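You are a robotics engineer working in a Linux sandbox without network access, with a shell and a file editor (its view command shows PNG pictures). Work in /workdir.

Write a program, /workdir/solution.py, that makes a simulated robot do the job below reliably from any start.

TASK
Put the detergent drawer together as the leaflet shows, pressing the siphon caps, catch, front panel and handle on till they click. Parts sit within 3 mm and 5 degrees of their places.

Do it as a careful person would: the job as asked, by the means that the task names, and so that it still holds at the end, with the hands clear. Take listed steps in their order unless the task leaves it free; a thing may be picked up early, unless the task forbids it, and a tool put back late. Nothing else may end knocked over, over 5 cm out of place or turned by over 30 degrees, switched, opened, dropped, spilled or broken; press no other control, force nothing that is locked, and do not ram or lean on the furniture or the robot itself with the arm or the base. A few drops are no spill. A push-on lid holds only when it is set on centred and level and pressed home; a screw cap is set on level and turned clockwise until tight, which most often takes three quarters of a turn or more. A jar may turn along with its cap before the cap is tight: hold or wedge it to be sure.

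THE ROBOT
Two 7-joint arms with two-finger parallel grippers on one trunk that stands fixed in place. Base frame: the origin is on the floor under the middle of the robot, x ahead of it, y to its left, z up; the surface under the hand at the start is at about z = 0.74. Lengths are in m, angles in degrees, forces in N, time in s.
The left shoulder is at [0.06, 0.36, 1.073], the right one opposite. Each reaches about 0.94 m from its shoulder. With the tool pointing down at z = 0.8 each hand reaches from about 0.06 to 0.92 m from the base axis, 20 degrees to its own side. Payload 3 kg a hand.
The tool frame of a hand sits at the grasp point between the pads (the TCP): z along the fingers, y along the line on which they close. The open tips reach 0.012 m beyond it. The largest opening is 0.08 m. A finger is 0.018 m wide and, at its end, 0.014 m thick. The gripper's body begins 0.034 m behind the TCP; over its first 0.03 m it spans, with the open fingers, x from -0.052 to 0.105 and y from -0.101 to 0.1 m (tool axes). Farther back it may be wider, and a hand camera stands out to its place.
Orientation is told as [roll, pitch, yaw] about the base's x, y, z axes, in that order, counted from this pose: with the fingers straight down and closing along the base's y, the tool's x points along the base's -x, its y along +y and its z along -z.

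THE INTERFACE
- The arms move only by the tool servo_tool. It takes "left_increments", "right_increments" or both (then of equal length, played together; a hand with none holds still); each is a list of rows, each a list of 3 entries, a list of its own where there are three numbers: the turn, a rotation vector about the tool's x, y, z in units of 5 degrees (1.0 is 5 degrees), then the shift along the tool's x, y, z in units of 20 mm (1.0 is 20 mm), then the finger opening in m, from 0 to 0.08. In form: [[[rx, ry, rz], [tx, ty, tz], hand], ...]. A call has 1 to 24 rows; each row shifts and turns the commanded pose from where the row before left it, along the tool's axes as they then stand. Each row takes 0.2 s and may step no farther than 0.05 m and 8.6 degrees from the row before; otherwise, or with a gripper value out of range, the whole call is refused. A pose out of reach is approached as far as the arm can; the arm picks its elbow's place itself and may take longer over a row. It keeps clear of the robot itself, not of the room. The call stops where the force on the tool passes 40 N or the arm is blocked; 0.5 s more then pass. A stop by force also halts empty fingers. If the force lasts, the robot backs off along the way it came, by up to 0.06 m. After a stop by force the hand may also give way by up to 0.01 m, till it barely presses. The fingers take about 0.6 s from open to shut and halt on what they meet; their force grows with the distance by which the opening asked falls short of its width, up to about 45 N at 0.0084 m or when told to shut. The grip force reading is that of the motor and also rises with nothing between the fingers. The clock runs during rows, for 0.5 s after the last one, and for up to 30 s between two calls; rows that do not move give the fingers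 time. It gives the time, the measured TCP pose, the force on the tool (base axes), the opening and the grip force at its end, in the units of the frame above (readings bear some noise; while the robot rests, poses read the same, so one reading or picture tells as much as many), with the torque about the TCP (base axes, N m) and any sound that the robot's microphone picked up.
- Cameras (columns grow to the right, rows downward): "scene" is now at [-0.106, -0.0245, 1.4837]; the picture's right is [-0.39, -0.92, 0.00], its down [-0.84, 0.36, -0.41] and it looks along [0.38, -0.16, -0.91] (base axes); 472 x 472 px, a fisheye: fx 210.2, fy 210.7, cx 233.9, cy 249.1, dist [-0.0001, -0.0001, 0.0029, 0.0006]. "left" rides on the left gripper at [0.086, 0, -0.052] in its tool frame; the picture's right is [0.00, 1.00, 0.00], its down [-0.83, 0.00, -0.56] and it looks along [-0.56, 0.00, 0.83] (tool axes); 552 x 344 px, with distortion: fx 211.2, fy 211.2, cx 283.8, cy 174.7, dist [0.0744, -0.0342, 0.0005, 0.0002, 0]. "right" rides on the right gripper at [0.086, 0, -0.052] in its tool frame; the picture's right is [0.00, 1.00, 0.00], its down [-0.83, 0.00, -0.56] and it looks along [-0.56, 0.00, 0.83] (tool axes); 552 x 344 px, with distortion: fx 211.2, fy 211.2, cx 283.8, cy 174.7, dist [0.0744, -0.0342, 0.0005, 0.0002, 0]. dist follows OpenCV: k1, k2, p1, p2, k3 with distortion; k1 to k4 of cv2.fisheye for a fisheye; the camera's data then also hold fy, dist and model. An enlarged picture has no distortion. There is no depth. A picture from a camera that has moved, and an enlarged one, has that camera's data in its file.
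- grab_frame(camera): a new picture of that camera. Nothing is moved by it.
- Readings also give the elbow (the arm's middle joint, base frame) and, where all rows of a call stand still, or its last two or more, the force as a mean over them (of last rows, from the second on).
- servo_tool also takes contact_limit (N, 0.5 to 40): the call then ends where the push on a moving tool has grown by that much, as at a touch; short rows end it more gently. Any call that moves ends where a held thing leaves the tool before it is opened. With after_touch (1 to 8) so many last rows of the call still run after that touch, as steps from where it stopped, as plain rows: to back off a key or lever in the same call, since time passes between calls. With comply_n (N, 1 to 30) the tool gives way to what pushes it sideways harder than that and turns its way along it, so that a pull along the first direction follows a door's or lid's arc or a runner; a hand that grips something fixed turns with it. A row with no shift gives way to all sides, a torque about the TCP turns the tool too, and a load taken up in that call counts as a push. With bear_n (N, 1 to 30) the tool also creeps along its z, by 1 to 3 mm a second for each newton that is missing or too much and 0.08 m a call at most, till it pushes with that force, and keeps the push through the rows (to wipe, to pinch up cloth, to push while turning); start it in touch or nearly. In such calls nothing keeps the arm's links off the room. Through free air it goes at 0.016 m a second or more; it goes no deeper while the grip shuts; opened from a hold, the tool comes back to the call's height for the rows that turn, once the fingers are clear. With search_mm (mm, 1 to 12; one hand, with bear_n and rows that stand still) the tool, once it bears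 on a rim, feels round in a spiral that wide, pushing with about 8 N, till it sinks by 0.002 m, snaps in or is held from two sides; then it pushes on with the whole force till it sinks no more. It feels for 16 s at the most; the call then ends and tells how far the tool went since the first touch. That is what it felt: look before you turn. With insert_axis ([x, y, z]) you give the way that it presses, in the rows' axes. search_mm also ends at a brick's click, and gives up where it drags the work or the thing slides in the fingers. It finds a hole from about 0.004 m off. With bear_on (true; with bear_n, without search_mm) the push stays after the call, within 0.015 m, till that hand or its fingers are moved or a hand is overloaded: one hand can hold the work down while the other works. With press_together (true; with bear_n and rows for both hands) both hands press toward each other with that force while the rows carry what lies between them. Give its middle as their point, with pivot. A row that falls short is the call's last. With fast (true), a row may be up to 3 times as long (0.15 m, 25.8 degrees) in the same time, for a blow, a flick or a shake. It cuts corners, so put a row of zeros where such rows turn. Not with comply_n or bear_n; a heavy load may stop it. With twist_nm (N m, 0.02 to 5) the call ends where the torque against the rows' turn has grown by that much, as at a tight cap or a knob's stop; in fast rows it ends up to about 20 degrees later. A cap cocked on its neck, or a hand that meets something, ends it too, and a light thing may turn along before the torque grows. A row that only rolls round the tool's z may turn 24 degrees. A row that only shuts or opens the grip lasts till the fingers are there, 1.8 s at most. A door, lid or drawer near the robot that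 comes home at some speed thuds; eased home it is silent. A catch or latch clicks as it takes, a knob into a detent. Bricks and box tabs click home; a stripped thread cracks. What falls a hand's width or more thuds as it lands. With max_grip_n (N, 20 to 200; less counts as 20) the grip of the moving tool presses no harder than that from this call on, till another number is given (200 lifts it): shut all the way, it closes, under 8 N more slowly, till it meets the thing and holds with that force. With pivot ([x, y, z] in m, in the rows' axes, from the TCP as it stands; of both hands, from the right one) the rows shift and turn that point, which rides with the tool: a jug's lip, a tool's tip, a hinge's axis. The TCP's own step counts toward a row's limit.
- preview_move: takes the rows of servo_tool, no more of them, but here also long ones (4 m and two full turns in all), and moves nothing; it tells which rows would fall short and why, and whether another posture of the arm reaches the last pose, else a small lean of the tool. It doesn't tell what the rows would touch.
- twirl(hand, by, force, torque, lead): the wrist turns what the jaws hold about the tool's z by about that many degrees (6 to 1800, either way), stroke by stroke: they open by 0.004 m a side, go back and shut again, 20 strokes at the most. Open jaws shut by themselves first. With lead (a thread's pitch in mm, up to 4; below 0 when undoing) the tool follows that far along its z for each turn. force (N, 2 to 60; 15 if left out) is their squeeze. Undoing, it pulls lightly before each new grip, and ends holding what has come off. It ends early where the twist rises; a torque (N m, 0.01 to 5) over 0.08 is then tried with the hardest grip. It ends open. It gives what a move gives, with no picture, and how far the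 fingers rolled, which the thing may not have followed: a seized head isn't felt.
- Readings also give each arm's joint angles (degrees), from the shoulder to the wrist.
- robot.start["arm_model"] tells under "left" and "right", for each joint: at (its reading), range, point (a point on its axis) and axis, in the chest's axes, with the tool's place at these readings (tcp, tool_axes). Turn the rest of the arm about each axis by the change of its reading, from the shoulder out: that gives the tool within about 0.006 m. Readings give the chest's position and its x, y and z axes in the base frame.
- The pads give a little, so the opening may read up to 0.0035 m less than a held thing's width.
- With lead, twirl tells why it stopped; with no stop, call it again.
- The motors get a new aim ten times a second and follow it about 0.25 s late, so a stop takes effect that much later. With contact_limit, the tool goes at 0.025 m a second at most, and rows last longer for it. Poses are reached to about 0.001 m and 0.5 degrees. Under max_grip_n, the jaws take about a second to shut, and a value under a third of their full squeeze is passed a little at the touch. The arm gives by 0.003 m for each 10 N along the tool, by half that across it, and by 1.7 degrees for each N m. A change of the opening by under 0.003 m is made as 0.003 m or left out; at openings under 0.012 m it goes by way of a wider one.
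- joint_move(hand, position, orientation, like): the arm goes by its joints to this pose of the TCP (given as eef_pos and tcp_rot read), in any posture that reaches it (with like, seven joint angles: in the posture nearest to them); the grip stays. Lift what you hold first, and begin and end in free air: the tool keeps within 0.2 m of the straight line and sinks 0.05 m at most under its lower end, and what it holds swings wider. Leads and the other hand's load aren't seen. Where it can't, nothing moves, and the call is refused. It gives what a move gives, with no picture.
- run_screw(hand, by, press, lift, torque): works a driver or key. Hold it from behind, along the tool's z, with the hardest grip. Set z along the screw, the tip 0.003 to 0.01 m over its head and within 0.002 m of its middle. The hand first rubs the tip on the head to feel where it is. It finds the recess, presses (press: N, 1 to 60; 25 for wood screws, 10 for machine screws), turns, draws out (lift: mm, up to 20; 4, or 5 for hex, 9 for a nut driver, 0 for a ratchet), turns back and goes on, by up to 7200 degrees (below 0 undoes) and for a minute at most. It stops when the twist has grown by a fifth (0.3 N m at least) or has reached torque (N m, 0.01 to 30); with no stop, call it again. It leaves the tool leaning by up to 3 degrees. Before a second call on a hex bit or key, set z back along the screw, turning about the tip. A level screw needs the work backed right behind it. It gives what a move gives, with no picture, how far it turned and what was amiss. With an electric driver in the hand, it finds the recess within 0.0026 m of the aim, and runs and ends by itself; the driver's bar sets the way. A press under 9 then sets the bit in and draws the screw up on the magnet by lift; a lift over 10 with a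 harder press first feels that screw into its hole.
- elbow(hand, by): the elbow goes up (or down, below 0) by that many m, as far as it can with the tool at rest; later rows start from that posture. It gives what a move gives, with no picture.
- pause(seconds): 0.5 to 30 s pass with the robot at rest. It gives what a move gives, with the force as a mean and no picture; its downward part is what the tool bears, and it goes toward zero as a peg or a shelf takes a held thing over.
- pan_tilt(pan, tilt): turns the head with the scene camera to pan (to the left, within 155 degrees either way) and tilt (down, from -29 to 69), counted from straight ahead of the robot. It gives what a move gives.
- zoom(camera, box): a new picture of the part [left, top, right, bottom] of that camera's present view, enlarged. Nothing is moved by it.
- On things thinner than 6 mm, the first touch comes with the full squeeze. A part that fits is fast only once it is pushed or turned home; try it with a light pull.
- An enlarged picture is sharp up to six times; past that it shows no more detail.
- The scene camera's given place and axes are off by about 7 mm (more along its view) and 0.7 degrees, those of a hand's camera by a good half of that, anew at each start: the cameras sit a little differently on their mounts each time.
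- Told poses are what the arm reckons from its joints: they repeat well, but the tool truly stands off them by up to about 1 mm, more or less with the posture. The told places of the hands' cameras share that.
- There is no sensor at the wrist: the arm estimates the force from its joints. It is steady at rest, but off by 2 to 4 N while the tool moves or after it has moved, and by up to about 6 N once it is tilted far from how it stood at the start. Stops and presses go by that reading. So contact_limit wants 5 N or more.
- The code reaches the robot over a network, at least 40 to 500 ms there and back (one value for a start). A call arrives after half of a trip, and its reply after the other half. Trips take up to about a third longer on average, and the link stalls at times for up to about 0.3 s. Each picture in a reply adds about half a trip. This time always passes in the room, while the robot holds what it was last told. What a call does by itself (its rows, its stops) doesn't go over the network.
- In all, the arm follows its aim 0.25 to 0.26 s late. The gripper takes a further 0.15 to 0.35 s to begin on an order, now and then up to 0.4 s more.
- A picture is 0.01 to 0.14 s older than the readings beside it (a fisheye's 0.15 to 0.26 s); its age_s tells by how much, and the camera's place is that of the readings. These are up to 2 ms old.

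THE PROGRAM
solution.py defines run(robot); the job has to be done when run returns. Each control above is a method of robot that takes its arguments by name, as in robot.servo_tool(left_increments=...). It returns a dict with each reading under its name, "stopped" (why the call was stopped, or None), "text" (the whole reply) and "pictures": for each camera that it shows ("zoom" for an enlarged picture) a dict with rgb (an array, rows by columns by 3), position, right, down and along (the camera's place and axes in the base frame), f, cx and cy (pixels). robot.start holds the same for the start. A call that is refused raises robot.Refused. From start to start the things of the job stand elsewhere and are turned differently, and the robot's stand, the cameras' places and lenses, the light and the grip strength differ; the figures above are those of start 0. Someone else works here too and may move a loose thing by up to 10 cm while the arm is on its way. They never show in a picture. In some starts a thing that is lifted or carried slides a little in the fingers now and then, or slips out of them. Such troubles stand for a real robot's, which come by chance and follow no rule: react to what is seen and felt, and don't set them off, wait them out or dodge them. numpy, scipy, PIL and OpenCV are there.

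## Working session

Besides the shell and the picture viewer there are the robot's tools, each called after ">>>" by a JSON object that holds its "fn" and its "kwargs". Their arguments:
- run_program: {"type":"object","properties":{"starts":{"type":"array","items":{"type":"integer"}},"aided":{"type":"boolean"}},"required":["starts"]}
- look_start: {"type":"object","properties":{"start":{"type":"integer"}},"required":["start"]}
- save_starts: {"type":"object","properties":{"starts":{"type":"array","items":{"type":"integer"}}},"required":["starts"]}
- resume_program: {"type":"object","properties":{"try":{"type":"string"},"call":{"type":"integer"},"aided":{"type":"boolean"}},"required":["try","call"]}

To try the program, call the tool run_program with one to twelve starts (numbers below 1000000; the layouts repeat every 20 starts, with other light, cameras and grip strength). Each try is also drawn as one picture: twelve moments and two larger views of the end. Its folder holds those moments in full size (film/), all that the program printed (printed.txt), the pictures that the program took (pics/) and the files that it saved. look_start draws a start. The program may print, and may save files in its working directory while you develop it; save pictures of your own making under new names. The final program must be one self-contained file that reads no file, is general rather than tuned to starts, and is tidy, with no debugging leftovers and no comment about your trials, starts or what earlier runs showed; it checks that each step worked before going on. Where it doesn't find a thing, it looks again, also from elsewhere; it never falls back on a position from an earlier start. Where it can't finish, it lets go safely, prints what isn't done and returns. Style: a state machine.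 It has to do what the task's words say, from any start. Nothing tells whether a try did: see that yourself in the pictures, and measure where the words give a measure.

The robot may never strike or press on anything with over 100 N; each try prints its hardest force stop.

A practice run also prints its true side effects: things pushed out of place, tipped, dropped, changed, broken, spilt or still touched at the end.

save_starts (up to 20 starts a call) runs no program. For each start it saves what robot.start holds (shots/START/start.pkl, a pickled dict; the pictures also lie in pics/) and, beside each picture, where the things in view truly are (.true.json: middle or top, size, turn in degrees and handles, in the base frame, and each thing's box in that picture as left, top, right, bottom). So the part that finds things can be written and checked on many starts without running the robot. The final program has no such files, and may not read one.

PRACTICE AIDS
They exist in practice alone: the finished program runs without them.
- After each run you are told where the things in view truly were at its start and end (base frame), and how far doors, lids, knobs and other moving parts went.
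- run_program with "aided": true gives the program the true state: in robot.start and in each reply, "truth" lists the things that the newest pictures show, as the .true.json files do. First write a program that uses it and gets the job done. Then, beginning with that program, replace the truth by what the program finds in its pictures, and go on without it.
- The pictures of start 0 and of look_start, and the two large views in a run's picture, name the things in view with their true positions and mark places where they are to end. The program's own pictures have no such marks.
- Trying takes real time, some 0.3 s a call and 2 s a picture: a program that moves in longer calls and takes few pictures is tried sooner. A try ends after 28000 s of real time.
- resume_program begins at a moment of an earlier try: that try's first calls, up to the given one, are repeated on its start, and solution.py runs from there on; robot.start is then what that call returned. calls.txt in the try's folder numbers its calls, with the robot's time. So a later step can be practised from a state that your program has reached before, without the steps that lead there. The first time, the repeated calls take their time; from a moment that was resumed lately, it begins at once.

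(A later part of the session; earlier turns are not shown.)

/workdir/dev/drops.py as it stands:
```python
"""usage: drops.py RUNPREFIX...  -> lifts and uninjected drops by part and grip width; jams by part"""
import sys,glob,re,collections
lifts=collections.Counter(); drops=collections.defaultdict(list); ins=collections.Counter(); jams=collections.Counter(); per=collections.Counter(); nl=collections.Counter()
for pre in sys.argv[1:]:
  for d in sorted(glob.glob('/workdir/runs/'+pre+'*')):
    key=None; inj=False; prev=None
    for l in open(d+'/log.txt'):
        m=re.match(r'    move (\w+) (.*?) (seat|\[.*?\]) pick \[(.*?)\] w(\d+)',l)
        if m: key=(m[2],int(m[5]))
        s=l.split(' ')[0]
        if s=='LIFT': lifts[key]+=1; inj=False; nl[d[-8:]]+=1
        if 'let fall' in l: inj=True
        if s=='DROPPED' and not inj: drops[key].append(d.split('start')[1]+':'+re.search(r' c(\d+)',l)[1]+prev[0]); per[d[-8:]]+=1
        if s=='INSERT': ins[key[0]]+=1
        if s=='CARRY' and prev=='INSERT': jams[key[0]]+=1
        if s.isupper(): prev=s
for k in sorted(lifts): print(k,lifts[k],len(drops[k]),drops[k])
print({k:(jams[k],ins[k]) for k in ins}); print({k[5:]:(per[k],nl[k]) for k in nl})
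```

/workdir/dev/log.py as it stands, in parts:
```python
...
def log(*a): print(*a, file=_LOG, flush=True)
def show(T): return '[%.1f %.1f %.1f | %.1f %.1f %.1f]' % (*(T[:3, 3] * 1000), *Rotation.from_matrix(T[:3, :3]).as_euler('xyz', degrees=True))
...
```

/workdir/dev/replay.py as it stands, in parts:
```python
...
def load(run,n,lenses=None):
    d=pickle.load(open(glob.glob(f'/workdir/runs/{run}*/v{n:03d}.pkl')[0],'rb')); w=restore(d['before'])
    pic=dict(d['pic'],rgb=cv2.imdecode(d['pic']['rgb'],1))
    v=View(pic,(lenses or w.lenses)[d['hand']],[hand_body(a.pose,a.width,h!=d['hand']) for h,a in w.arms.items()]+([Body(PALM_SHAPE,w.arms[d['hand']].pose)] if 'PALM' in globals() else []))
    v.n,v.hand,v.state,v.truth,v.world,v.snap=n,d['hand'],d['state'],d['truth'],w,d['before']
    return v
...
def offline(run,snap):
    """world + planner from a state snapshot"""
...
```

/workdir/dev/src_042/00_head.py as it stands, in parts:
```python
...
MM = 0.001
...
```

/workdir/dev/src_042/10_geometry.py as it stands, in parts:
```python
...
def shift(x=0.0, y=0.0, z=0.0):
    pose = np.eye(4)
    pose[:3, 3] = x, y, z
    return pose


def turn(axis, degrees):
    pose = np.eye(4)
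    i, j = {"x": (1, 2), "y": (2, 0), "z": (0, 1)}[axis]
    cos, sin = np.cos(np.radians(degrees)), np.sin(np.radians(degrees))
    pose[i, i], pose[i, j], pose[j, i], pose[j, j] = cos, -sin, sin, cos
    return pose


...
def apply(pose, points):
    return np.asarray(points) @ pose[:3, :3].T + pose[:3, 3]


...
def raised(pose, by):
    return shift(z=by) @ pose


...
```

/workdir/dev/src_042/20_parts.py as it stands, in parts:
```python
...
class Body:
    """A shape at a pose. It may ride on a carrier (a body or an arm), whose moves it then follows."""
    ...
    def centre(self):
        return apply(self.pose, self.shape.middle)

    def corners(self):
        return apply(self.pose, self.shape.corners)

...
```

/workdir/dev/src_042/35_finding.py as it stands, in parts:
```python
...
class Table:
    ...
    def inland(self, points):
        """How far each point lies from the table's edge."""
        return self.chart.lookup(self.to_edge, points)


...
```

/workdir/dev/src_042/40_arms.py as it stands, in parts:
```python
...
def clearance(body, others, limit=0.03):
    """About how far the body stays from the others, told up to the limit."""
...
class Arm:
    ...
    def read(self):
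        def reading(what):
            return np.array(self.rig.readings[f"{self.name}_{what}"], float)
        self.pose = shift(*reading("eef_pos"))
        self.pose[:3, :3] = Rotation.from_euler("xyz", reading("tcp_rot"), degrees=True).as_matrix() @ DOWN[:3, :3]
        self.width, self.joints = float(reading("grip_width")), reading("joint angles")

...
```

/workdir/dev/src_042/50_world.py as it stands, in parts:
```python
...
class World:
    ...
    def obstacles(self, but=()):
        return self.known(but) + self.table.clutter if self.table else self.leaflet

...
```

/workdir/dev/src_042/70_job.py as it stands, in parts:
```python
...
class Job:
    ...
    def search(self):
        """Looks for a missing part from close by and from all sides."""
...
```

View /workdir/runs/042_start276/film.png

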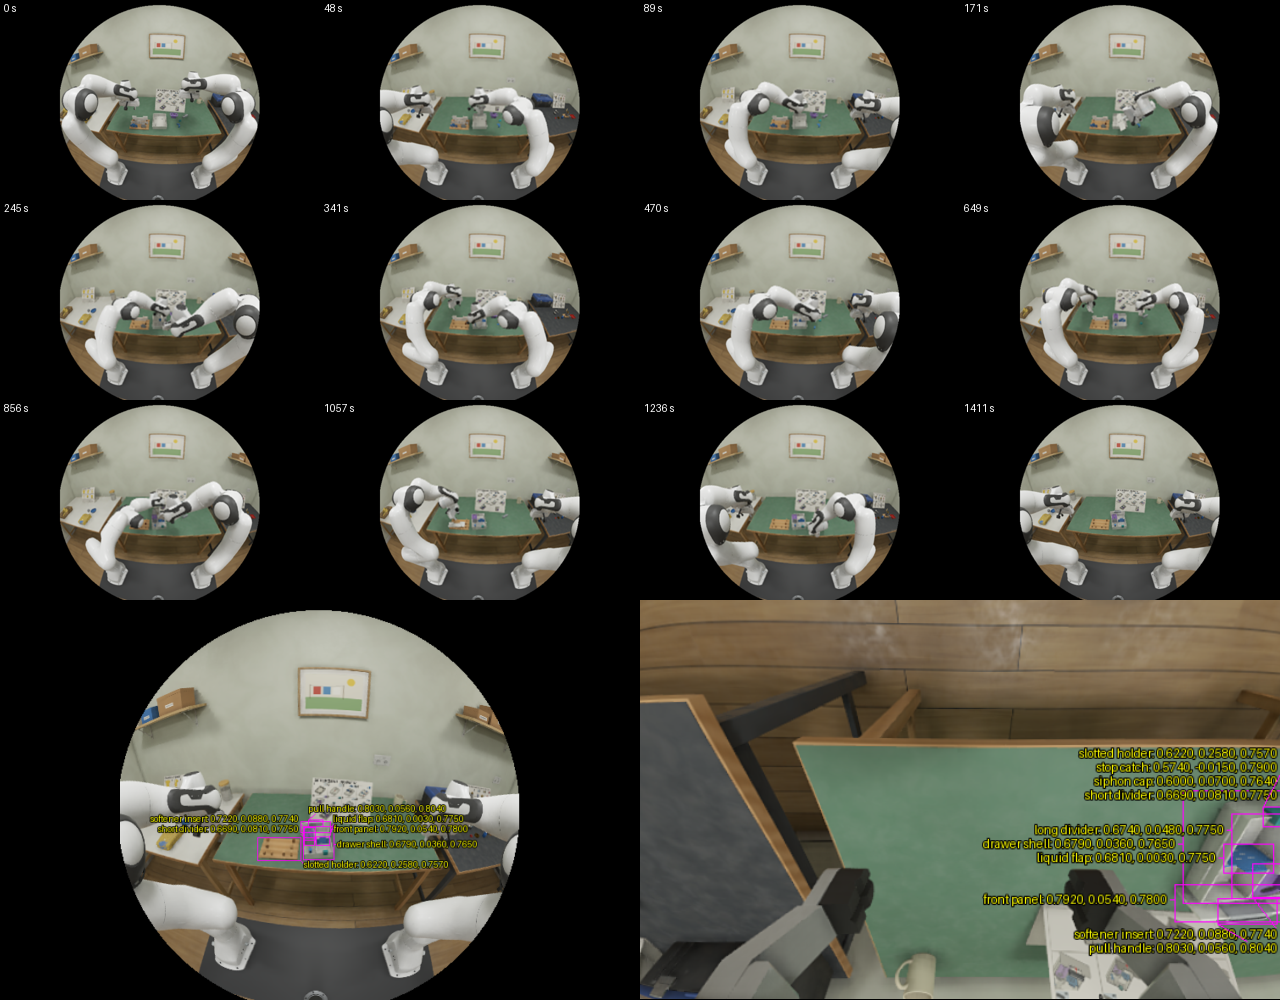

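```bash
cd /workdir && grep -n "ALIGN catch\|INSERT catch\|part at\|stopped in\|in hand" runs/042_start275/log.txt | sed -n '/catch/,/panel/p' | head -24 | cut -c1-170; grep -n "missed" -B14 runs/042_start277/log.txt | cut -c1-200
```

```text
305:ALIGN catch c201 t421 v42
317:    in hand [-0.0 -0.2 -1.5 | -0.4 -1.5 0.2] shell [545.4 56.1 740.3 | -0.0 0.0 -89.3]
318:INSERT catch c205 t424 v45
320:    c209 r servo {'contact_limit': 8} z71.6 F [ 0.8 -0.7 -2.4] w15.2 stopped in row 14 : 
321:    part at [-0.2 -0.3 24.8 | -0.3 0.0 -0.1]
323:ALIGN catch c211 t433 v45
335:    in hand [0.1 -0.2 -1.6 | -0.7 -2.1 -0.0] shell [545.4 55.7 740.4 | -0.0 0.0 -89.4]
336:INSERT catch c214 t433 v48
338:    c216 r servo {'contact_limit': 8} z71.5 F [-0.7 -1.7 -0.9] w15.2 stopped in row 12 : 
339:    part at [-0.5 -0.0 25.1 | -0.1 -0.1 -0.2]
341:ALIGN catch c218 t440 v48
353:    in hand [0.0 -0.1 -1.5 | -0.7 -2.0 -0.3] shell [545.2 55.8 740.3 | -0.0 0.0 -89.5]
354:INSERT catch c221 t440 v51
356:    c223 r servo {'contact_limit': 8} z71.7 F [-1.1  0.7  0.1] w15.2 stopped in row 13 : 
357:    part at [-1.1 -1.3 24.6 | -0.2 -0.0 0.1]
359:ALIGN catch c225 t448 v51
371:    in hand [0.2 -0.3 -1.3 | -0.7 -1.9 -0.4] shell [545.9 56.1 740.2 | -0.0 0.0 -89.5]
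372:INSERT catch c228 t448 v54
374:    c230 r servo {'contact_limit': 8} z58.7 F [ 0.7 -1.7  1.3] w15.2 stopped in row 18 : 
375:    part at [0.9 -0.9 3.3 | -0.1 0.1 0.2]
377:    c231 r servo {'contact_limit': 20} z57.3 F [-1.7  0.   0.6] w15.2 stopped in row 12 :  heard: snap
378:    part at [2.2 -1.3 1.9 | -0.2 -0.8 -0.2]
411:    in hand [1.1 0.1 -1.4 | 0.6 0.5 -0.2] shell [546.4 58.2 740.5 | 0.0 0.0 -89.6]
420:    part at [0.2 0.7 14.3 | -0.1 -0.1 -0.2]
229-    fit shell [35] 0.55 [0.0 0.1 -0.1 | 0.0 -0.0 0.0]
230-PLAN insert c138 t278 v35
231-    move left insert [700.0 -150.0 740.0 | 0.0 0.0 30.0] pick [830.9 14.7 759.8 | 180.0 -37.5 10.0] w64 cost 15.6 early 0
232-APPROACH insert c138 t278 v35
233-    posture off left 37 [  45.6   59.1  -27.1   74.9   -9.3   22.1 -125.2]
234-    fit insert [36] 0.52 [1.7 -1.7 0.0 | -0.0 -0.0 -1.7]
235-    fit insert [36] 0.60 [1.8 -0.8 0.5 | -0.0 -0.0 -1.8]
236-    fit insert [36] 0.18 [-0.1 0.8 -2.5 | -3.2 0.0 0.1]
237-    fit insert [36] 0.17 [-0.0 -2.7 -2.1 | 2.1 -0.0 -0.1]
238-    fit insert [36] 0.20 [0.1 -1.8 4.8 | 1.7 0.0 -0.0]
239-    fit insert [36] 0.60 [-3.2 -1.6 0.5 | -0.0 -0.0 -1.8]
240-GRASP insert c143 t290 v36
241-    c146 l servo {'contact_limit': 8} z44.2 F [-0.3 -0.7  1.3] w75.6 
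242-    c147 l servo {'contact_limit': 8} z24.1 F [-1.   0.1  0.7] w75.6 stopped in row 6 : the arm was blocked; the commanded pose is now the measured one
243:    ! missed w2.7
```

```bash
cd /workdir && cat > dev/jams.py <<'EOF'
"""usage: jams.py PREFIX..  lists the insert attempts that met a rim, and the final seated offsets"""
import glob,re,sys,collections,numpy as np
final=collections.defaultdict(list); jam=collections.defaultdict(list); n=collections.Counter()
for f in sorted(sum((glob.glob('/workdir/runs/%s*/log.txt'%p) for p in sys.argv[1:]),[])):
    blocks=re.split(r'\n(?=[A-Z])',open(f).read()); run=f.split('/')[3]; seq=[]
    for b,nx in zip(blocks,blocks[1:]):
        m=re.match(r'(INSERT|PRESS) (\D+) c\d',b); p=re.search(r'part at \[(\S+) (\S+) (\S+)',b)
        if not (m and p): continue
        v=[float(x) for x in p.groups()]
        if m[1]=='INSERT':
            if nx.startswith(('CARRY','PUT')): seq.append(v)
            else:
                n[m[2]]+=1
                if seq: jam[m[2]].append((run,seq,v))
                seq=[]
        else: final[m[2]].append(v)
for k in n:
    print(k,n[k],'final mean',np.mean(final[k],0).round(1) if final[k] else None,'sd',np.std(final[k],0).round(1) if final[k] else None)
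    for r,s,v in jam[k]: print('   ',r,s,'->',v)
EOF
python3 dev/jams.py 033 036 037 038 042 | cut -c1-220; grep -n "catch" -A5 src/20_parts.py | head -30; grep -n "def shell" -A22 src/20_parts.py
```

```text
long divider 60 final mean [ 0.3 -0.3  0.6] sd [0.5 0.7 0.2]
flap 61 final mean [0.4 0.1 0.7] sd [0.6 0.8 0.3]
    033_start153 [[0.7, 0.2, 70.0], [0.9, 0.2, 70.4], [0.0, -0.5, 69.9], [1.5, 0.6, 69.8], [-0.7, 0.1, 70.6], [1.5, -1.5, 69.6], [-2.0, 0.9, 69.8], [2.7, 0.0, 69.9], [-0.2, -0.9, 70.1]] -> [0.7, 1.8, -0.1]
short divider 59 final mean [ 0.2 -0.1  0.8] sd [0.6 0.6 0.4]
cap 118 final mean [-0.2  0.5  0.7] sd [1.2 1.  0.4]
insert 58 final mean [-0.   0.2  1.6] sd [0.6 0.7 0.3]
    033_start158 [[-0.1, -1.0, 53.8]] -> [0.9, -0.4, 2.3]
    037_start231 [[0.7, -0.3, 53.8]] -> [-0.0, 0.2, 1.4]
    037_start245 [[-0.3, 0.8, 54.2]] -> [-0.1, -0.6, 1.3]
    038_start260 [[-0.1, 0.1, 53.6]] -> [0.1, -0.3, 1.5]
    042_start276 [[-0.2, -0.2, 54.7], [0.0, -0.5, 53.6]] -> [1.5, -0.6, 1.7]
    042_start278 [[0.1, -1.2, 54.1]] -> [0.1, 0.1, 1.6]
catch 58 final mean [ 0.4 -0.2  1.9] sd [0.8 0.9 0.3]
    033_start156 [[-0.3, -0.7, 24.7], [0.3, 0.0, 25.5], [-1.3, -0.3, 25.4]] -> [1.1, 0.6, 4.0]
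    036_start222 [[1.2, -0.7, 25.2]] -> [0.3, 0.2, 3.3]
    037_start242 [[-0.0, 0.4, 25.0]] -> [0.6, -0.5, 3.2]
    038_start267 [[-0.1, -0.6, 24.4]] -> [-0.6, -0.1, 2.6]
    042_start275 [[-0.2, -0.3, 24.8], [-0.5, -0.0, 25.1], [-1.1, -1.3, 24.6]] -> [0.9, -0.9, 3.3]
panel 59 final mean [-0.1 -2.3  2.8] sd [1.4 3.4 1.2]
    038_start261 [[0.0, 2.5, 55.5]] -> [1.1, 0.9, 14.0]
handle 57 final mean [-0.1 -0.1  0.9] sd [0.7 1.4 0.3]
68:def catch_shape():
69-    leg = prism([(3.6, 0), (8, 0), (8, 17), (2, 17), (2, 3.5)], "x", (-14, 14))
70-    ridge = prism([(-4, 27), (4, 27), (0, 31)], "x", (-8, 8))
71-    return Shape(both(leg, "y") + [box((-14, 14), (-8, 8), (17, 27)), ridge], TEAL, 1.2)
72-
73-
--
92:    "catch": catch_shape(),
93-    "panel": panel_shape(),
94-    "handle": handle_shape(),
95-}
96-
97-
21:def shell_shape():
22-    pieces = [box((-77, 77), (-107, 107), (0, 4))]
23-    pieces += both(box((77, 80), (-105, 105), (0, 50)), "x") + both(box((-75, 75), (107, 110), (0, 50)), "y")
24-    corner = prism([(75, 107), (77, 105), (80, 105), (79.5, 107.3), (77.3, 109.5), (75, 110)], "z", (0, 50))
25-    pieces += [p for c in both(corner, "x") for p in both(c, "y")]
26-    pieces += both(box((80, 83.4), (-90, 107), (30, 34)), "x")
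27-    for side in (-1, 1):
28-        pieces += slot_ribs("y", (side * 101, side * 107), 4, 48, at=12)
29-        pieces += slot_ribs("x", (side * 71, side * 77), 4, 48)
30-        pieces.append(box((side * 50 - 2, side * 50 + 2), (-114, -110), (4, 42)))
31-        head = mirrored([(7, 4), (7, 38), (4, 44)])
32-        pieces.append(prism([(side * 50 + a, z) for a, z in head], "y", (-116.6, -113.8)))
33-        pieces.append(box((side * 16.2 - 36.1, side * 16.2 - 33.9), (103, 107), (20, 48)))
34-    for y in (70, -55):
35-        pieces += [round_piece([(8.5, 4), (8.5, 6)], 45, y, 12), round_piece([(5, 6), (5, 27), (3.5, 31)], 45, y, 12)]
36-    return Shape(pieces, WHITE, 3.0)
37-
38-
39-def plate_pieces(half, tab):
40-    body = mirrored([(half - 3, 0), (half, 4), (half, 43.5), (half - 1.5, 45)])
41-    return [prism(body, "y", (-1.5, 1.5)), prism(grip_tab(tab, 45, 62), "y", (-1.5, 1.5))]
42-
43-
```

>>> {"fn": "run_program", "kwargs": {"starts": [283,284,285,286,287,288,289,290,291,292,293,294]}}

```text
start 283: the program ran to its end; ended at 697 s after 366 calls; force stops 0; side effects: none; picture: runs/043_start283/film.png
truly, at the start (base frame, m): drawer shell middle [0.645, -0.08, 0.765], turned -90.0 degrees; long divider middle [0.612, 0.187, 0.781], turned 24.0 degrees; short divider middle [0.584, 0.112, 0.781], turned -66.0 degrees; liquid flap middle [0.538, 0.218, 0.781], turned -66.0 degrees; softener insert middle [0.721, -0.288, 0.77], turned -2.0 degrees; siphon cap middle [0.575, -0.205, 0.749], turned 160.0 degrees; siphon cap middle [0.557, -0.276, 0.749], turned 36.0 degrees; stop catch middle [0.596, -0.371, 0.755], turned -111.0 degrees; front panel middle [0.665, 0.21, 0.788], turned -66.0 degrees; pull handle middle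 [0.626, -0.286, 0.754], turned 68.0 degrees; slotted holder middle [0.612, 0.187, 0.757], turned -66.0 degrees; leaflet middle [0.898, -0.039, 0.873], turned -88.0 degrees
truly, at the end (base frame, m): drawer shell middle [0.607, -0.098, 0.765], turned -90.0 degrees; long divider middle [0.61, -0.11, 0.775], turned 90.0 degrees; short divider middle [0.611, -0.143, 0.775], turned -89.0 degrees; liquid flap middle [0.61, -0.065, 0.775], turned -90.0 degrees; softener insert middle [0.557, -0.144, 0.774], turned -89.0 degrees; siphon cap middle [0.681, -0.143, 0.764], turned -150.0 degrees; stop catch middle [0.719, -0.063, 0.79], turned -89.0 degrees; front panel middle [0.493, -0.099, 0.78], turned -90.0 degrees; pull handle middle [0.482, -0.099, 0.804], turned -89.0 degrees
The drawer is put together.

start 284: the program ran to its end; ended at 572 s after 258 calls; force stops 0; side effects: none; picture: runs/043_start284/film.png
truly, at the start (base frame, m): drawer shell middle [0.617, -0.076, 0.765], turned 180.0 degrees; long divider middle [0.718, 0.196, 0.781], turned -17.0 degrees; short divider middle [0.648, 0.157, 0.781], turned -107.0 degrees; liquid flap middle [0.682, 0.267, 0.781], turned -107.0 degrees; softener insert middle [0.792, -0.286, 0.77], turned 58.0 degrees; siphon cap middle [0.646, -0.283, 0.749], turned 55.0 degrees; siphon cap middle [0.703, -0.27, 0.756], turned -95.0 degrees; stop catch middle [0.625, -0.41, 0.755], turned -87.0 degrees; front panel middle [0.774, 0.179, 0.788], turned -107.0 degrees; pull handle middle [0.663, -0.467, 0.754], turned -1.0 degrees; slotted holder middle [0.718, 0.196, 0.757], turned -107.0 degrees
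truly, at the end (base frame, m): drawer shell middle [0.62, -0.077, 0.765], turned -180.0 degrees; long divider middle [0.608, -0.08, 0.775], turned 0.0 degrees; short divider middle [0.575, -0.081, 0.775], turned 0.0 degrees; liquid flap middle [0.654, -0.08, 0.775], turned 0.0 degrees; softener insert middle [0.574, -0.026, 0.774], turned 0.0 degrees; siphon cap middle [0.575, -0.026, 0.764], turned 121.0 degrees; siphon cap middle [0.576, -0.15, 0.764], turned -65.0 degrees; stop catch middle [0.656, -0.188, 0.79], turned 1.0 degrees; front panel middle [0.62, 0.037, 0.78], turned -180.0 degrees; pull handle middle [0.619, 0.049, 0.804], turned -180.0 degrees
The drawer is put together.

start 285: the program ran to its end; ended at 802 s after 404 calls; force stops 0; side effects: none; picture: runs/043_start285/film.png
truly, at the start (base frame, m): drawer shell middle [0.528, -0.147, 0.765], turned -123.0 degrees; long divider middle [0.549, 0.149, 0.781], turned -19.0 degrees; short divider middle [0.478, 0.112, 0.781], turned -109.0 degrees; liquid flap middle [0.516, 0.221, 0.781], turned -109.0 degrees; softener insert middle [0.612, -0.352, 0.77], turned -172.0 degrees; siphon cap middle [0.498, -0.354, 0.749], turned -168.0 degrees; siphon cap middle [0.492, -0.426, 0.756], turned -83.0 degrees; stop catch middle [0.404, -0.347, 0.748], turned -75.0 degrees; front panel middle [0.605, 0.13, 0.788], turned -109.0 degrees; pull handle middle [0.62, -0.512, 0.754], turned -29.0 degrees; slotted holder middle [0.549, 0.149, 0.757], turned -109.0 degrees
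truly, at the end (base frame, m): drawer shell middle [0.529, -0.145, 0.765], turned -122.0 degrees; long divider middle [0.525, -0.157, 0.775], turned -122.0 degrees; short divider middle [0.508, -0.184, 0.775], turned -122.0 degrees; liquid flap middle [0.549, -0.119, 0.775], turned 58.0 degrees; softener insert middle [0.462, -0.156, 0.774], turned 58.0 degrees; siphon cap middle [0.566, -0.222, 0.764], turned 149.0 degrees; stop catch middle [0.642, -0.175, 0.79], turned 58.0 degrees; front panel middle [0.432, -0.084, 0.78], turned -122.0 degrees; pull handle middle [0.423, -0.078, 0.804], turned -122.0 degrees
The drawer is put together.

start 286: the program ran to its end; ended at 928 s after 424 calls; force stops 0; side effects: none; picture: runs/043_start286/film.png
truly, at the start (base frame, m): drawer shell middle [0.607, -0.134, 0.765], turned -94.0 degrees; long divider middle [0.658, 0.186, 0.781], turned 5.0 degrees; short divider middle [0.608, 0.124, 0.781], turned -85.0 degrees; liquid flap middle [0.598, 0.238, 0.781], turned -85.0 degrees; softener insert middle [0.614, -0.321, 0.77], turned -158.0 degrees; siphon cap middle [0.53, -0.277, 0.749], turned 69.0 degrees; siphon cap middle [0.523, -0.432, 0.756], turned -55.0 degrees; stop catch middle [0.583, -0.45, 0.748], turned 157.0 degrees; front panel middle [0.716, 0.191, 0.788], turned -85.0 degrees; pull handle middle [0.69, -0.488, 0.754], turned -115.0 degrees; slotted holder middle [0.658, 0.186, 0.757], turned -85.0 degrees
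truly, at the end (base frame, m): drawer shell middle [0.587, -0.092, 0.765], turned -94.0 degrees; long divider middle [0.59, -0.104, 0.775], turned 86.0 degrees; short divider middle [0.588, -0.137, 0.775], turned -94.0 degrees; liquid flap middle [0.594, -0.059, 0.775], turned -94.0 degrees; softener insert middle [0.534, -0.134, 0.774], turned 87.0 degrees; siphon cap middle [0.658, -0.142, 0.764], turned 90.0 degrees; stop catch middle [0.701, -0.064, 0.79], turned 87.0 degrees; front panel middle [0.474, -0.085, 0.78], turned -93.0 degrees; pull handle middle [0.462, -0.085, 0.804], turned -93.0 degrees
The drawer is put together.

start 287: the program ran to its end; ended at 816 s after 364 calls; force stops 0; side effects: none; picture: runs/043_start287/film.png
truly, at the start (base frame, m): drawer shell middle [0.661, -0.039, 0.765], turned 7.0 degrees; long divider middle [0.691, 0.302, 0.781], turned -6.0 degrees; short divider middle [0.63, 0.251, 0.781], turned -96.0 degrees; liquid flap middle [0.642, 0.365, 0.781], turned -96.0 degrees; softener insert middle [0.844, -0.339, 0.77], turned 5.0 degrees; siphon cap middle [0.487, -0.037, 0.749], turned -85.0 degrees; siphon cap middle [0.538, -0.241, 0.756], turned -92.0 degrees; stop catch middle [0.552, -0.304, 0.755], turned -79.0 degrees; front panel middle [0.749, 0.296, 0.788], turned -96.0 degrees; pull handle middle [0.729, -0.273, 0.754], turned -111.0 degrees; slotted holder middle [0.691, 0.302, 0.757], turned -96.0 degrees
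truly, at the end (base frame, m): drawer shell middle [0.663, -0.039, 0.765], turned 8.0 degrees; long divider middle [0.675, -0.033, 0.775], turned 8.0 degrees; short divider middle [0.707, -0.029, 0.775], turned 8.0 degrees; liquid flap middle [0.63, -0.04, 0.775], turned 8.0 degrees; softener insert middle [0.715, -0.083, 0.774], turned -172.0 degrees; siphon cap middle [0.697, 0.04, 0.764], turned -173.0 degrees; stop catch middle [0.613, 0.067, 0.79], turned -172.0 degrees; front panel middle [0.679, -0.152, 0.78], turned 8.0 degrees; pull handle middle [0.681, -0.163, 0.804], turned 8.0 degrees
The drawer is put together.

start 288: the program ran to its end; ended at 596 s after 290 calls; force stops 0; side effects: none; picture: runs/043_start288/film.png
truly, at the start (base frame, m): drawer shell middle [0.683, -0.242, 0.765], turned -9.0 degrees; long divider middle [0.617, 0.163, 0.781], turned -16.0 degrees; short divider middle [0.549, 0.123, 0.781], turned -106.0 degrees; liquid flap middle [0.58, 0.234, 0.781], turned -106.0 degrees; softener insert middle [0.509, -0.084, 0.77], turned 16.0 degrees; siphon cap middle [0.543, -0.237, 0.749], turned -166.0 degrees; siphon cap middle [0.492, -0.248, 0.756], turned -117.0 degrees; stop catch middle [0.465, -0.408, 0.748], turned -13.0 degrees; front panel middle [0.674, 0.147, 0.788], turned -106.0 degrees; pull handle middle [0.631, -0.45, 0.754], turned 98.0 degrees; slotted holder middle [0.617, 0.163, 0.757], turned -106.0 degrees; leaflet middle [0.936, -0.099, 0.873], turned -91.0 degrees
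truly, at the end (base frame, m): drawer shell middle [0.687, -0.242, 0.765], turned -8.0 degrees; long divider middle [0.699, -0.24, 0.775], turned -9.0 degrees; short divider middle [0.732, -0.245, 0.775], turned 171.0 degrees; liquid flap middle [0.655, -0.233, 0.775], turned 171.0 degrees; softener insert middle [0.724, -0.299, 0.774], turned -9.0 degrees; siphon cap middle [0.724, -0.299, 0.764], turned -176.0 degrees; siphon cap middle [0.742, -0.176, 0.764], turned -149.0 degrees; stop catch middle [0.668, -0.126, 0.79], turned -8.0 degrees; front panel middle [0.67, -0.355, 0.78], turned -8.0 degrees; pull handle middle [0.668, -0.366, 0.804], turned -9.0 degrees
The drawer is put together.

start 289: the program ran to its end; ended at 723 s after 344 calls; force stops 0; side effects: none; picture: runs/043_start289/film.png
truly, at the start (base frame, m): drawer shell middle [0.672, -0.108, 0.765], turned -82.0 degrees; long divider middle [0.747, 0.155, 0.781], turned -10.0 degrees; short divider middle [0.683, 0.108, 0.781], turned -100.0 degrees; liquid flap middle [0.703, 0.221, 0.781], turned -100.0 degrees; softener insert middle [0.766, -0.297, 0.77], turned -108.0 degrees; siphon cap middle [0.567, -0.288, 0.749], turned 117.0 degrees; siphon cap middle [0.619, -0.384, 0.749], turned 7.0 degrees; stop catch middle [0.664, -0.498, 0.748], turned 142.0 degrees; front panel middle [0.805, 0.145, 0.788], turned -100.0 degrees; pull handle middle [0.733, -0.474, 0.754], turned 79.0 degrees; slotted holder middle [0.747, 0.155, 0.757], turned -100.0 degrees
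truly, at the end (base frame, m): drawer shell middle [0.675, -0.107, 0.765], turned -82.0 degrees; long divider middle [0.68, -0.118, 0.775], turned 98.0 degrees; short divider middle [0.684, -0.151, 0.775], turned -82.0 degrees; liquid flap middle [0.674, -0.074, 0.775], turned -82.0 degrees; softener insert middle [0.631, -0.157, 0.774], turned 98.0 degrees; siphon cap middle [0.754, -0.142, 0.764], turned 100.0 degrees; stop catch middle [0.781, -0.057, 0.79], turned 98.0 degrees; front panel middle [0.562, -0.122, 0.78], turned -82.0 degrees; pull handle middle [0.55, -0.124, 0.804], turned -82.0 degrees
The drawer is put together.

start 290: the program ran to its end; ended at 633 s after 312 calls; force stops 0; side effects: none; picture: runs/043_start290/film.png
truly, at the start (base frame, m): drawer shell middle [0.69, -0.063, 0.765], turned -124.0 degrees; long divider middle [0.615, 0.232, 0.781], turned 20.0 degrees; short divider middle [0.583, 0.16, 0.781], turned -70.0 degrees; liquid flap middle [0.544, 0.268, 0.781], turned -70.0 degrees; softener insert middle [0.731, -0.25, 0.77], turned 84.0 degrees; siphon cap middle [0.617, -0.267, 0.749], turned 70.0 degrees; siphon cap middle [0.547, -0.308, 0.756], turned -121.0 degrees; stop catch middle [0.662, -0.382, 0.755], turned -63.0 degrees; front panel middle [0.67, 0.252, 0.788], turned -70.0 degrees; pull handle middle [0.714, -0.418, 0.754], turned -88.0 degrees; slotted holder middle [0.615, 0.232, 0.757], turned -70.0 degrees
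truly, at the end (base frame, m): drawer shell middle [0.695, -0.064, 0.765], turned -124.0 degrees; long divider middle [0.691, -0.076, 0.775], turned 56.0 degrees; short divider middle [0.673, -0.103, 0.775], turned 56.0 degrees; liquid flap middle [0.717, -0.038, 0.775], turned 56.0 degrees; softener insert middle [0.627, -0.073, 0.774], turned -124.0 degrees; siphon cap middle [0.627, -0.073, 0.764], turned -145.0 degrees; siphon cap middle [0.73, -0.143, 0.764], turned -101.0 degrees; stop catch middle [0.807, -0.097, 0.79], turned 56.0 degrees; front panel middle [0.6, 0.0, 0.78], turned -124.0 degrees; pull handle middle [0.591, 0.006, 0.804], turned -124.0 degrees
The drawer is put together.

start 291: the program ran to its end; ended at 570 s after 282 calls; force stops 0; side effects: none; picture: runs/043_start291/film.png
truly, at the start (base frame, m): drawer shell middle [0.745, -0.099, 0.765], turned 65.0 degrees; long divider middle [0.747, 0.168, 0.781], turned -6.0 degrees; short divider middle [0.686, 0.116, 0.781], turned -96.0 degrees; liquid flap middle [0.698, 0.231, 0.781], turned -96.0 degrees; softener insert middle [0.74, -0.274, 0.77], turned -96.0 degrees; siphon cap middle [0.523, -0.258, 0.756], turned -59.0 degrees; siphon cap middle [0.551, -0.2, 0.756], turned -97.0 degrees; stop catch middle [0.509, -0.353, 0.755], turned -84.0 degrees; front panel middle [0.805, 0.161, 0.788], turned -96.0 degrees; pull handle middle [0.755, -0.43, 0.754], turned 12.0 degrees; slotted holder middle [0.747, 0.168, 0.757], turned -96.0 degrees
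truly, at the end (base frame, m): drawer shell middle [0.622, -0.078, 0.765], turned -25.0 degrees; long divider middle [0.634, -0.08, 0.775], turned -26.0 degrees; short divider middle [0.665, -0.095, 0.775], turned -26.0 degrees; liquid flap middle [0.594, -0.061, 0.775], turned -25.0 degrees; softener insert middle [0.642, -0.143, 0.774], turned 155.0 degrees; siphon cap middle [0.694, -0.031, 0.764], turned 177.0 degrees; stop catch middle [0.638, 0.038, 0.79], turned 155.0 degrees; front panel middle [0.573, -0.181, 0.78], turned -25.0 degrees; pull handle middle [0.568, -0.191, 0.804], turned -25.0 degrees
The drawer is put together.

start 292: the program ran to its end; ended at 766 s after 390 calls; force stops 0; side effects: none; picture: runs/043_start292/film.png
truly, at the start (base frame, m): drawer shell middle [0.567, -0.011, 0.765], turned 106.0 degrees; long divider middle [0.651, 0.261, 0.781], turned 15.0 degrees; short divider middle [0.612, 0.192, 0.781], turned -75.0 degrees; liquid flap middle [0.583, 0.303, 0.781], turned -75.0 degrees; softener insert middle [0.652, -0.202, 0.77], turned 43.0 degrees; siphon cap middle [0.423, -0.172, 0.749], turned 149.0 degrees; siphon cap middle [0.553, -0.237, 0.749], turned -130.0 degrees; stop catch middle [0.444, -0.226, 0.755], turned -56.0 degrees; front panel middle [0.707, 0.276, 0.788], turned -75.0 degrees; pull handle middle [0.757, -0.379, 0.754], turned -114.0 degrees; slotted holder middle [0.651, 0.261, 0.757], turned -75.0 degrees; leaflet middle [0.912, -0.128, 0.873], turned -91.0 degrees
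truly, at the end (base frame, m): drawer shell middle [0.573, -0.013, 0.765], turned 108.0 degrees; long divider middle [0.567, -0.003, 0.775], turned 108.0 degrees; short divider middle [0.557, 0.029, 0.775], turned -72.0 degrees; liquid flap middle [0.581, -0.046, 0.775], turned -73.0 degrees; softener insert middle [0.608, 0.045, 0.774], turned -72.0 degrees; siphon cap middle [0.489, 0.008, 0.764], turned 166.0 degrees; stop catch middle [0.477, -0.08, 0.79], turned -72.0 degrees; front panel middle [0.682, 0.021, 0.78], turned 108.0 degrees; pull handle middle [0.693, 0.025, 0.804], turned 108.0 degrees; slotted holder middle [0.652, 0.262, 0.757], turned -75.0 degrees
The drawer is put together.

start 293: the program ran to its end; ended at 592 s after 293 calls; force stops 0; side effects: none; picture: runs/043_start293/film.png
truly, at the start (base frame, m): drawer shell middle [0.551, -0.048, 0.765], turned -171.0 degrees; long divider middle [0.463, 0.226, 0.781], turned 0.0 degrees; short divider middle [0.408, 0.169, 0.781], turned -90.0 degrees; liquid flap middle [0.409, 0.284, 0.781], turned -90.0 degrees; softener insert middle [0.373, -0.064, 0.77], turned 177.0 degrees; siphon cap middle [0.575, -0.211, 0.756], turned -114.0 degrees; siphon cap middle [0.533, -0.331, 0.756], turned -66.0 degrees; stop catch middle [0.4, -0.32, 0.748], turned 28.0 degrees; front panel middle [0.522, 0.226, 0.788], turned -90.0 degrees; pull handle middle [0.602, -0.32, 0.754], turned -73.0 degrees; slotted holder middle [0.463, 0.226, 0.757], turned -90.0 degrees; leaflet middle [0.88, 0.057, 0.873], turned -93.0 degrees
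truly, at the end (base frame, m): drawer shell middle [0.552, -0.053, 0.765], turned -172.0 degrees; long divider middle [0.541, -0.057, 0.775], turned 8.0 degrees; short divider middle [0.508, -0.063, 0.775], turned 9.0 degrees; liquid flap middle [0.585, -0.051, 0.775], turned -172.0 degrees; softener insert middle [0.499, -0.008, 0.774], turned -172.0 degrees; siphon cap middle [0.518, -0.132, 0.764], turned -54.0 degrees; siphon cap middle [0.5, -0.009, 0.764], turned -2.0 degrees; stop catch middle [0.603, -0.158, 0.79], turned 9.0 degrees; front panel middle [0.535, 0.06, 0.78], turned -171.0 degrees; pull handle middle [0.534, 0.071, 0.804], turned -172.0 degrees; slotted holder middle [0.463, 0.226, 0.757], turned -90.0 degrees
The drawer is put together.

start 294: the program ran to its end; ended at 516 s after 200 calls; force stops 0; side effects: none; picture: runs/043_start294/film.png
truly, at the start (base frame, m): drawer shell middle [0.83, -0.089, 0.765], turned -6.0 degrees; long divider middle [0.668, 0.301, 0.781], turned 19.0 degrees; short divider middle [0.635, 0.229, 0.781], turned -71.0 degrees; liquid flap middle [0.597, 0.337, 0.781], turned -71.0 degrees; softener insert middle [0.655, -0.439, 0.77], turned 99.0 degrees; siphon cap middle [0.613, 0.011, 0.749], turned -128.0 degrees; siphon cap middle [0.607, -0.156, 0.756], turned -122.0 degrees; stop catch middle [0.574, -0.322, 0.755], turned -99.0 degrees; front panel middle [0.723, 0.32, 0.788], turned -71.0 degrees; pull handle middle [0.728, -0.309, 0.754], turned -146.0 degrees; slotted holder middle [0.668, 0.301, 0.757], turned -71.0 degrees
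truly, at the end (base frame, m): drawer shell middle [0.732, 0.031, 0.765], turned -5.0 degrees; long divider middle [0.744, 0.033, 0.775], turned -5.0 degrees; short divider middle [0.635, 0.229, 0.781], turned -71.0 degrees; liquid flap middle [0.539, 0.326, 0.745], turned -76.0 degrees; softener insert middle [0.655, -0.439, 0.77], turned 99.0 degrees; siphon cap middle [0.613, 0.011, 0.749], turned -128.0 degrees; siphon cap middle [0.607, -0.156, 0.756], turned -122.0 degrees; stop catch middle [0.574, -0.322, 0.755], turned -99.0 degrees; front panel middle [0.723, 0.32, 0.788], turned -71.0 degrees; pull handle middle [0.728, -0.309, 0.754], turned -146.0 degrees; slotted holder middle [0.668, 0.301, 0.757], turned -71.0 degrees
Not done: flap, short divider, cap, cap, insert, catch, panel, handle
```

```bash
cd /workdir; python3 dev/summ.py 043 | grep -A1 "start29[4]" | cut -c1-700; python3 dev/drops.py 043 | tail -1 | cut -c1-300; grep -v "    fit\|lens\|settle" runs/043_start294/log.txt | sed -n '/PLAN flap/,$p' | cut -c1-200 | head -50
```

```text
043_start294 END t516 calls 200 views 80 cpu 149 real 802 
    | long c0: SURVEY(c0) p<R>ag SLIDE(c24) Lok | flap c49:p<L>aglc DROPPED(c58)  SEARCH(c59) [level]p[no plan] SURVEY(c70) p[no plan] SURVEY(c78) p[no plan] SURVEY(c94) p[no plan] SURVEY(c121) p[no plan] SURVEY(c148) p[no plan] SURVEY(c174) p[no plan] GIVEUP(c198) 
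{'283': (1, 15), '284': (0, 10), '285': (2, 16), '286': (2, 18), '287': (3, 15), '288': (0, 12), '289': (0, 14), '290': (2, 13), '291': (0, 9), '292': (2, 15), '293': (0, 10), '294': (1, 2)}
PLAN flap c49 t106 v15
    move left flap seat pick [597.0 339.3 804.5 | 180.0 -0.0 109.3] w3 cost 0.0 early 0
APPROACH flap c49 t106 v15
GRASP flap c51 t110 v16
    c54 l servo {'contact_limit': 8} z64.7 F [-0.6 -1.6 -0.9] w14.8 
    shut w3.0
LIFT flap c55 t118 v16
CARRY flap c56 t120 v16
    c57 l servo {} z164.6 F [-0.1  1.2 -0.7] w0.0 stopped in row 5 : the held thing left the tool; the commanded pose is now the measured one
DROPPED flap c58 t123 v16
SEARCH flap c59 t124 v16
    find flap [17, 18, 19, 20] [613. 293. 760.] ('[570.0 334.3 741.6 | 90.0 -0.0 -76.4]', array([540., 327., 742.]), 'tilt 90') truth []
    ! level
    cpu 10
PLAN flap c70 t150 v20
    ! no plan
    cpu 8
SURVEY flap c70 t150 v20
    cpu 6
PLAN flap c78 t180 v24
    ! no plan
    cpu 7
SURVEY flap c78 t180 v24
    cpu 10
PLAN flap c94 t225 v32
    ! no plan
    cpu 8
SURVEY flap c94 t225 v32
    cpu 14
PLAN flap c121 t288 v44
    ! no plan
    cpu 8
SURVEY flap c121 t288 v44
    cpu 14
PLAN flap c148 t357 v56
    ! no plan
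    cpu 8
SURVEY flap c148 t357 v56
    cpu 14
PLAN flap c174 t424 v68
    ! no plan
    cpu 8
SURVEY flap c174 t424 v68
    cpu 13
PLAN flap c198 t490 v80
    ! no plan
    cpu 8
GIVE_UP flap c198 t490 v80
END t516 calls 200 views 80 cpu 149 real 802
```

```bash
cd /workdir && python3 dev/pic.py 043_start294 17,18,19 0.55,0.32,0.745 220; grep -n "def holder_shape" -A10 src/20_parts.py
```

```text
74:def holder_shape():
75-    jaws = []
76-    slots = (-58, -55, 24, 2, 24), (57.5, -55, 23, 2, 24), (0, 0, 75, 2, 24), (0, 55, 83, 4, 34)
77-    for x, y, half, inner, high in slots:
78-        for a, b in itertools.product((-1, 1), repeat=2):
79-            jaws.append(box((x + a * half - 6, x + a * half + 6), (y + b * inner, y + b * (inner + 5)), (10, high)))
80-    return Shape([box((-115, 115), (-80, 80), (0, 10))], WOOD, 4.0, unsure=jaws)
81-
82-
83-SHAPES = {
84-    "shell": shell_shape(),
```

View /tmp/o.png

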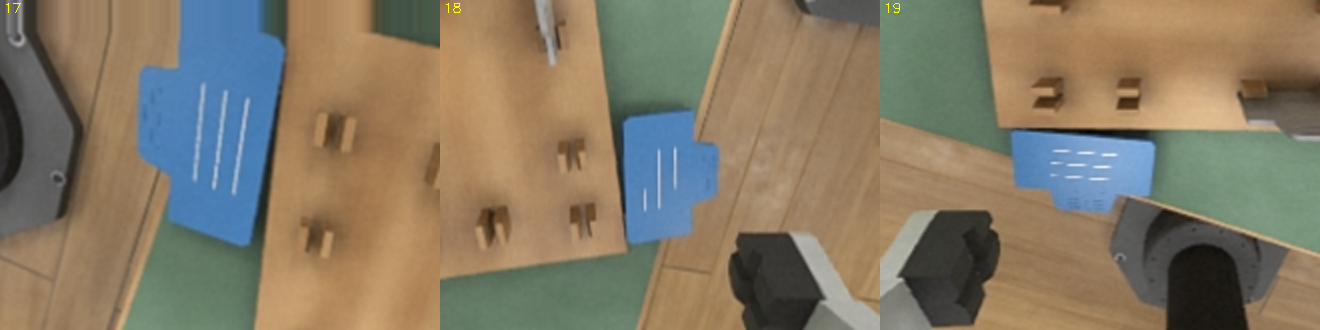

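```bash
cd /workdir && cat > /tmp/t2.py <<'EOF'
__name__='x'
exec(open('/workdir/dev/t_case.py').read())
w,P=offline('043_start294','s070_plan'); s=w.steps[1]; part=s.part
w.table.to_edge=pickle.load(open('/workdir/runs/043_start294/table.pkl','rb'))
others=w.obstacles(but=[part])
print('inland now',(w.table.inland(part.corners())*1e3).min(),w.table.inland(part.centre()[None])*1e3,'clear',[round(clearance(part,[o],0.09)*1e3,1) for o in others], show(w.holder.pose))
for b in range(0,360,8):
    d=turn('z',b)[:3,0]; row=[]
    for L in (0.06,0.12,0.2):
        path=[shift(*d*x)@part.pose for x in np.arange(L,MM,-0.02)]
        row.append('%4.0f %4.0f %4.0f|'%(clearance(Body(part.shape,path[0]),others,0.09)*1e3,w.table.inland(apply(path[0],part.shape.corners)).min()*1e3,min(clearance(Body(part.shape,raised(p,4*MM)),others,0.01) for p in path)*1e3))
    if 80<b<130 or 264<b<330: print(b,*row)
EOF
python3 /tmp/t2.py; grep -n "class Table" -A42 src/35_finding.py
```

```text
inland now 0.0 [12.] clear [90.0, 90.0, np.float64(-0.8), np.float64(47.9), 90.0, 90.0, 90.0, 90.0, 90.0, 90.0, 90.0] [669.7 301.7 739.4 | 0.02 0.00 -70.67]
88   -4    0   -5|   18    0   -5|   90    0   -5|
96   -4    0   -5|   23    0   -5|   90    0   -5|
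104   -1    0   -2|   25    0   -2|   90    0   -2|
112    6    0    1|   26    0    1|   90    0    1|
120   14    0    3|   29    0    3|   90    0    3|
128   21    0    6|   44    0    6|   90    0    6|
272   17    0    5|   34    0    5|   56    0    5|
280    9    0    2|   18    0    2|   31   12    2|
288    1    0   -0|    2   16   -0|    4   40   -0|
296   -4    4   -5|   -4   32   -5|   -2   64   -5|
304   -4   12   -5|   -4   44   -5|   -2   92   -5|
312   -4   20   -5|   -4   60   -5|   -2  112   -5|
320   -4   24   -5|   -4   72   -5|   -4  132   -5|
328   -4   28   -5|   -4   80   -5|   -4  148   -5|
95:class Table:
96-    """Where the table top is, and what stands on it besides the known bodies."""
97-
98-    def __init__(self, views, known):
99-        self.chart = chart = Chart(views, known, margin=0.012)
100-        mat = chart.somewhere(MAT, unseen=-1.0)
101-        sure = cv2.morphologyEx((mat > 0.7).astype(np.uint8), cv2.MORPH_OPEN, np.ones((7, 7), np.uint8))
102-        top = cv2.fillConvexPoly(np.zeros_like(sure), cv2.convexHull(cv2.findNonZero(sure)), 1)
103-        self.to_edge = cv2.distanceTransform(np.pad(top, 1), cv2.DIST_L2, 5)[1:-1, 1:-1] * chart.cell
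104-        strange = ((mat >= 0) & (mat < 0.3) & (self.to_edge > 0.012)).astype(np.uint8)
105-        count, labels = cv2.connectedComponents(cv2.morphologyEx(strange, cv2.MORPH_OPEN, np.ones((8, 8), np.uint8)))
106-        self.clutter = []
107-        for label in range(1, count):
108-            outline = cv2.convexHull(chart.grid[labels == label].astype(np.float32))[:, 0]
109-            middle = outline.mean(0)
110-            shape = Shape([prism((outline - middle) / MM, "z", (0, 105))], step=8.0)
111-            self.clutter.append(Body(shape, on_table(*middle, 0)))
112-
113-    def inland(self, points):
114-        """How far each point lies from the table's edge."""
115-        return self.chart.lookup(self.to_edge, points)
116-
117-
118-def resting(shape, rest, x, y, yaw):
119-    """The pose of a shape that rests on the table in the given attitude, with its middle over x, y."""
120-    pose = turn("z", yaw) @ rest
121-    middle = apply(pose, shape.middle)
122-    return shift(x - middle[0], y - middle[1], TABLE - apply(pose, shape.corners)[:, 2].min()) @ pose
123-
124-
125-def match_outline(kind, views, known, seed):
126-    """The resting poses near the seed whose outlines cover the most of the part's colour, best first.
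127-    Each comes with a measure of how well the colour fills its outline and ends there."""
128-    shape = kind.shape
129-    chart = Chart(views, known, seed, [2.4 * shape.radius] * 2, shape.radius / 24, 3 * MM)
130-    layers = chart.layers(shape.colour)
131-    used = np.argsort(np.isnan(layers[:, 36:-36, 36:-36]).mean((1, 2)))[:3]
132-    evidence = np.pad(np.nan_to_num(2 * layers - 1, nan=-0.1), ((0, 0), (16, 16), (16, 16))).astype(np.float32)
133-
134-    def place(rest, yaw):
135-        body = Body(shape, resting(shape, rest, *seed, yaw))
136-        shadows = {i: chart.shadow(body, views[i]) for i in used}
137-        score = sum(cv2.matchTemplate(evidence[i], shadows[i], cv2.TM_CCORR) for i in used)
```

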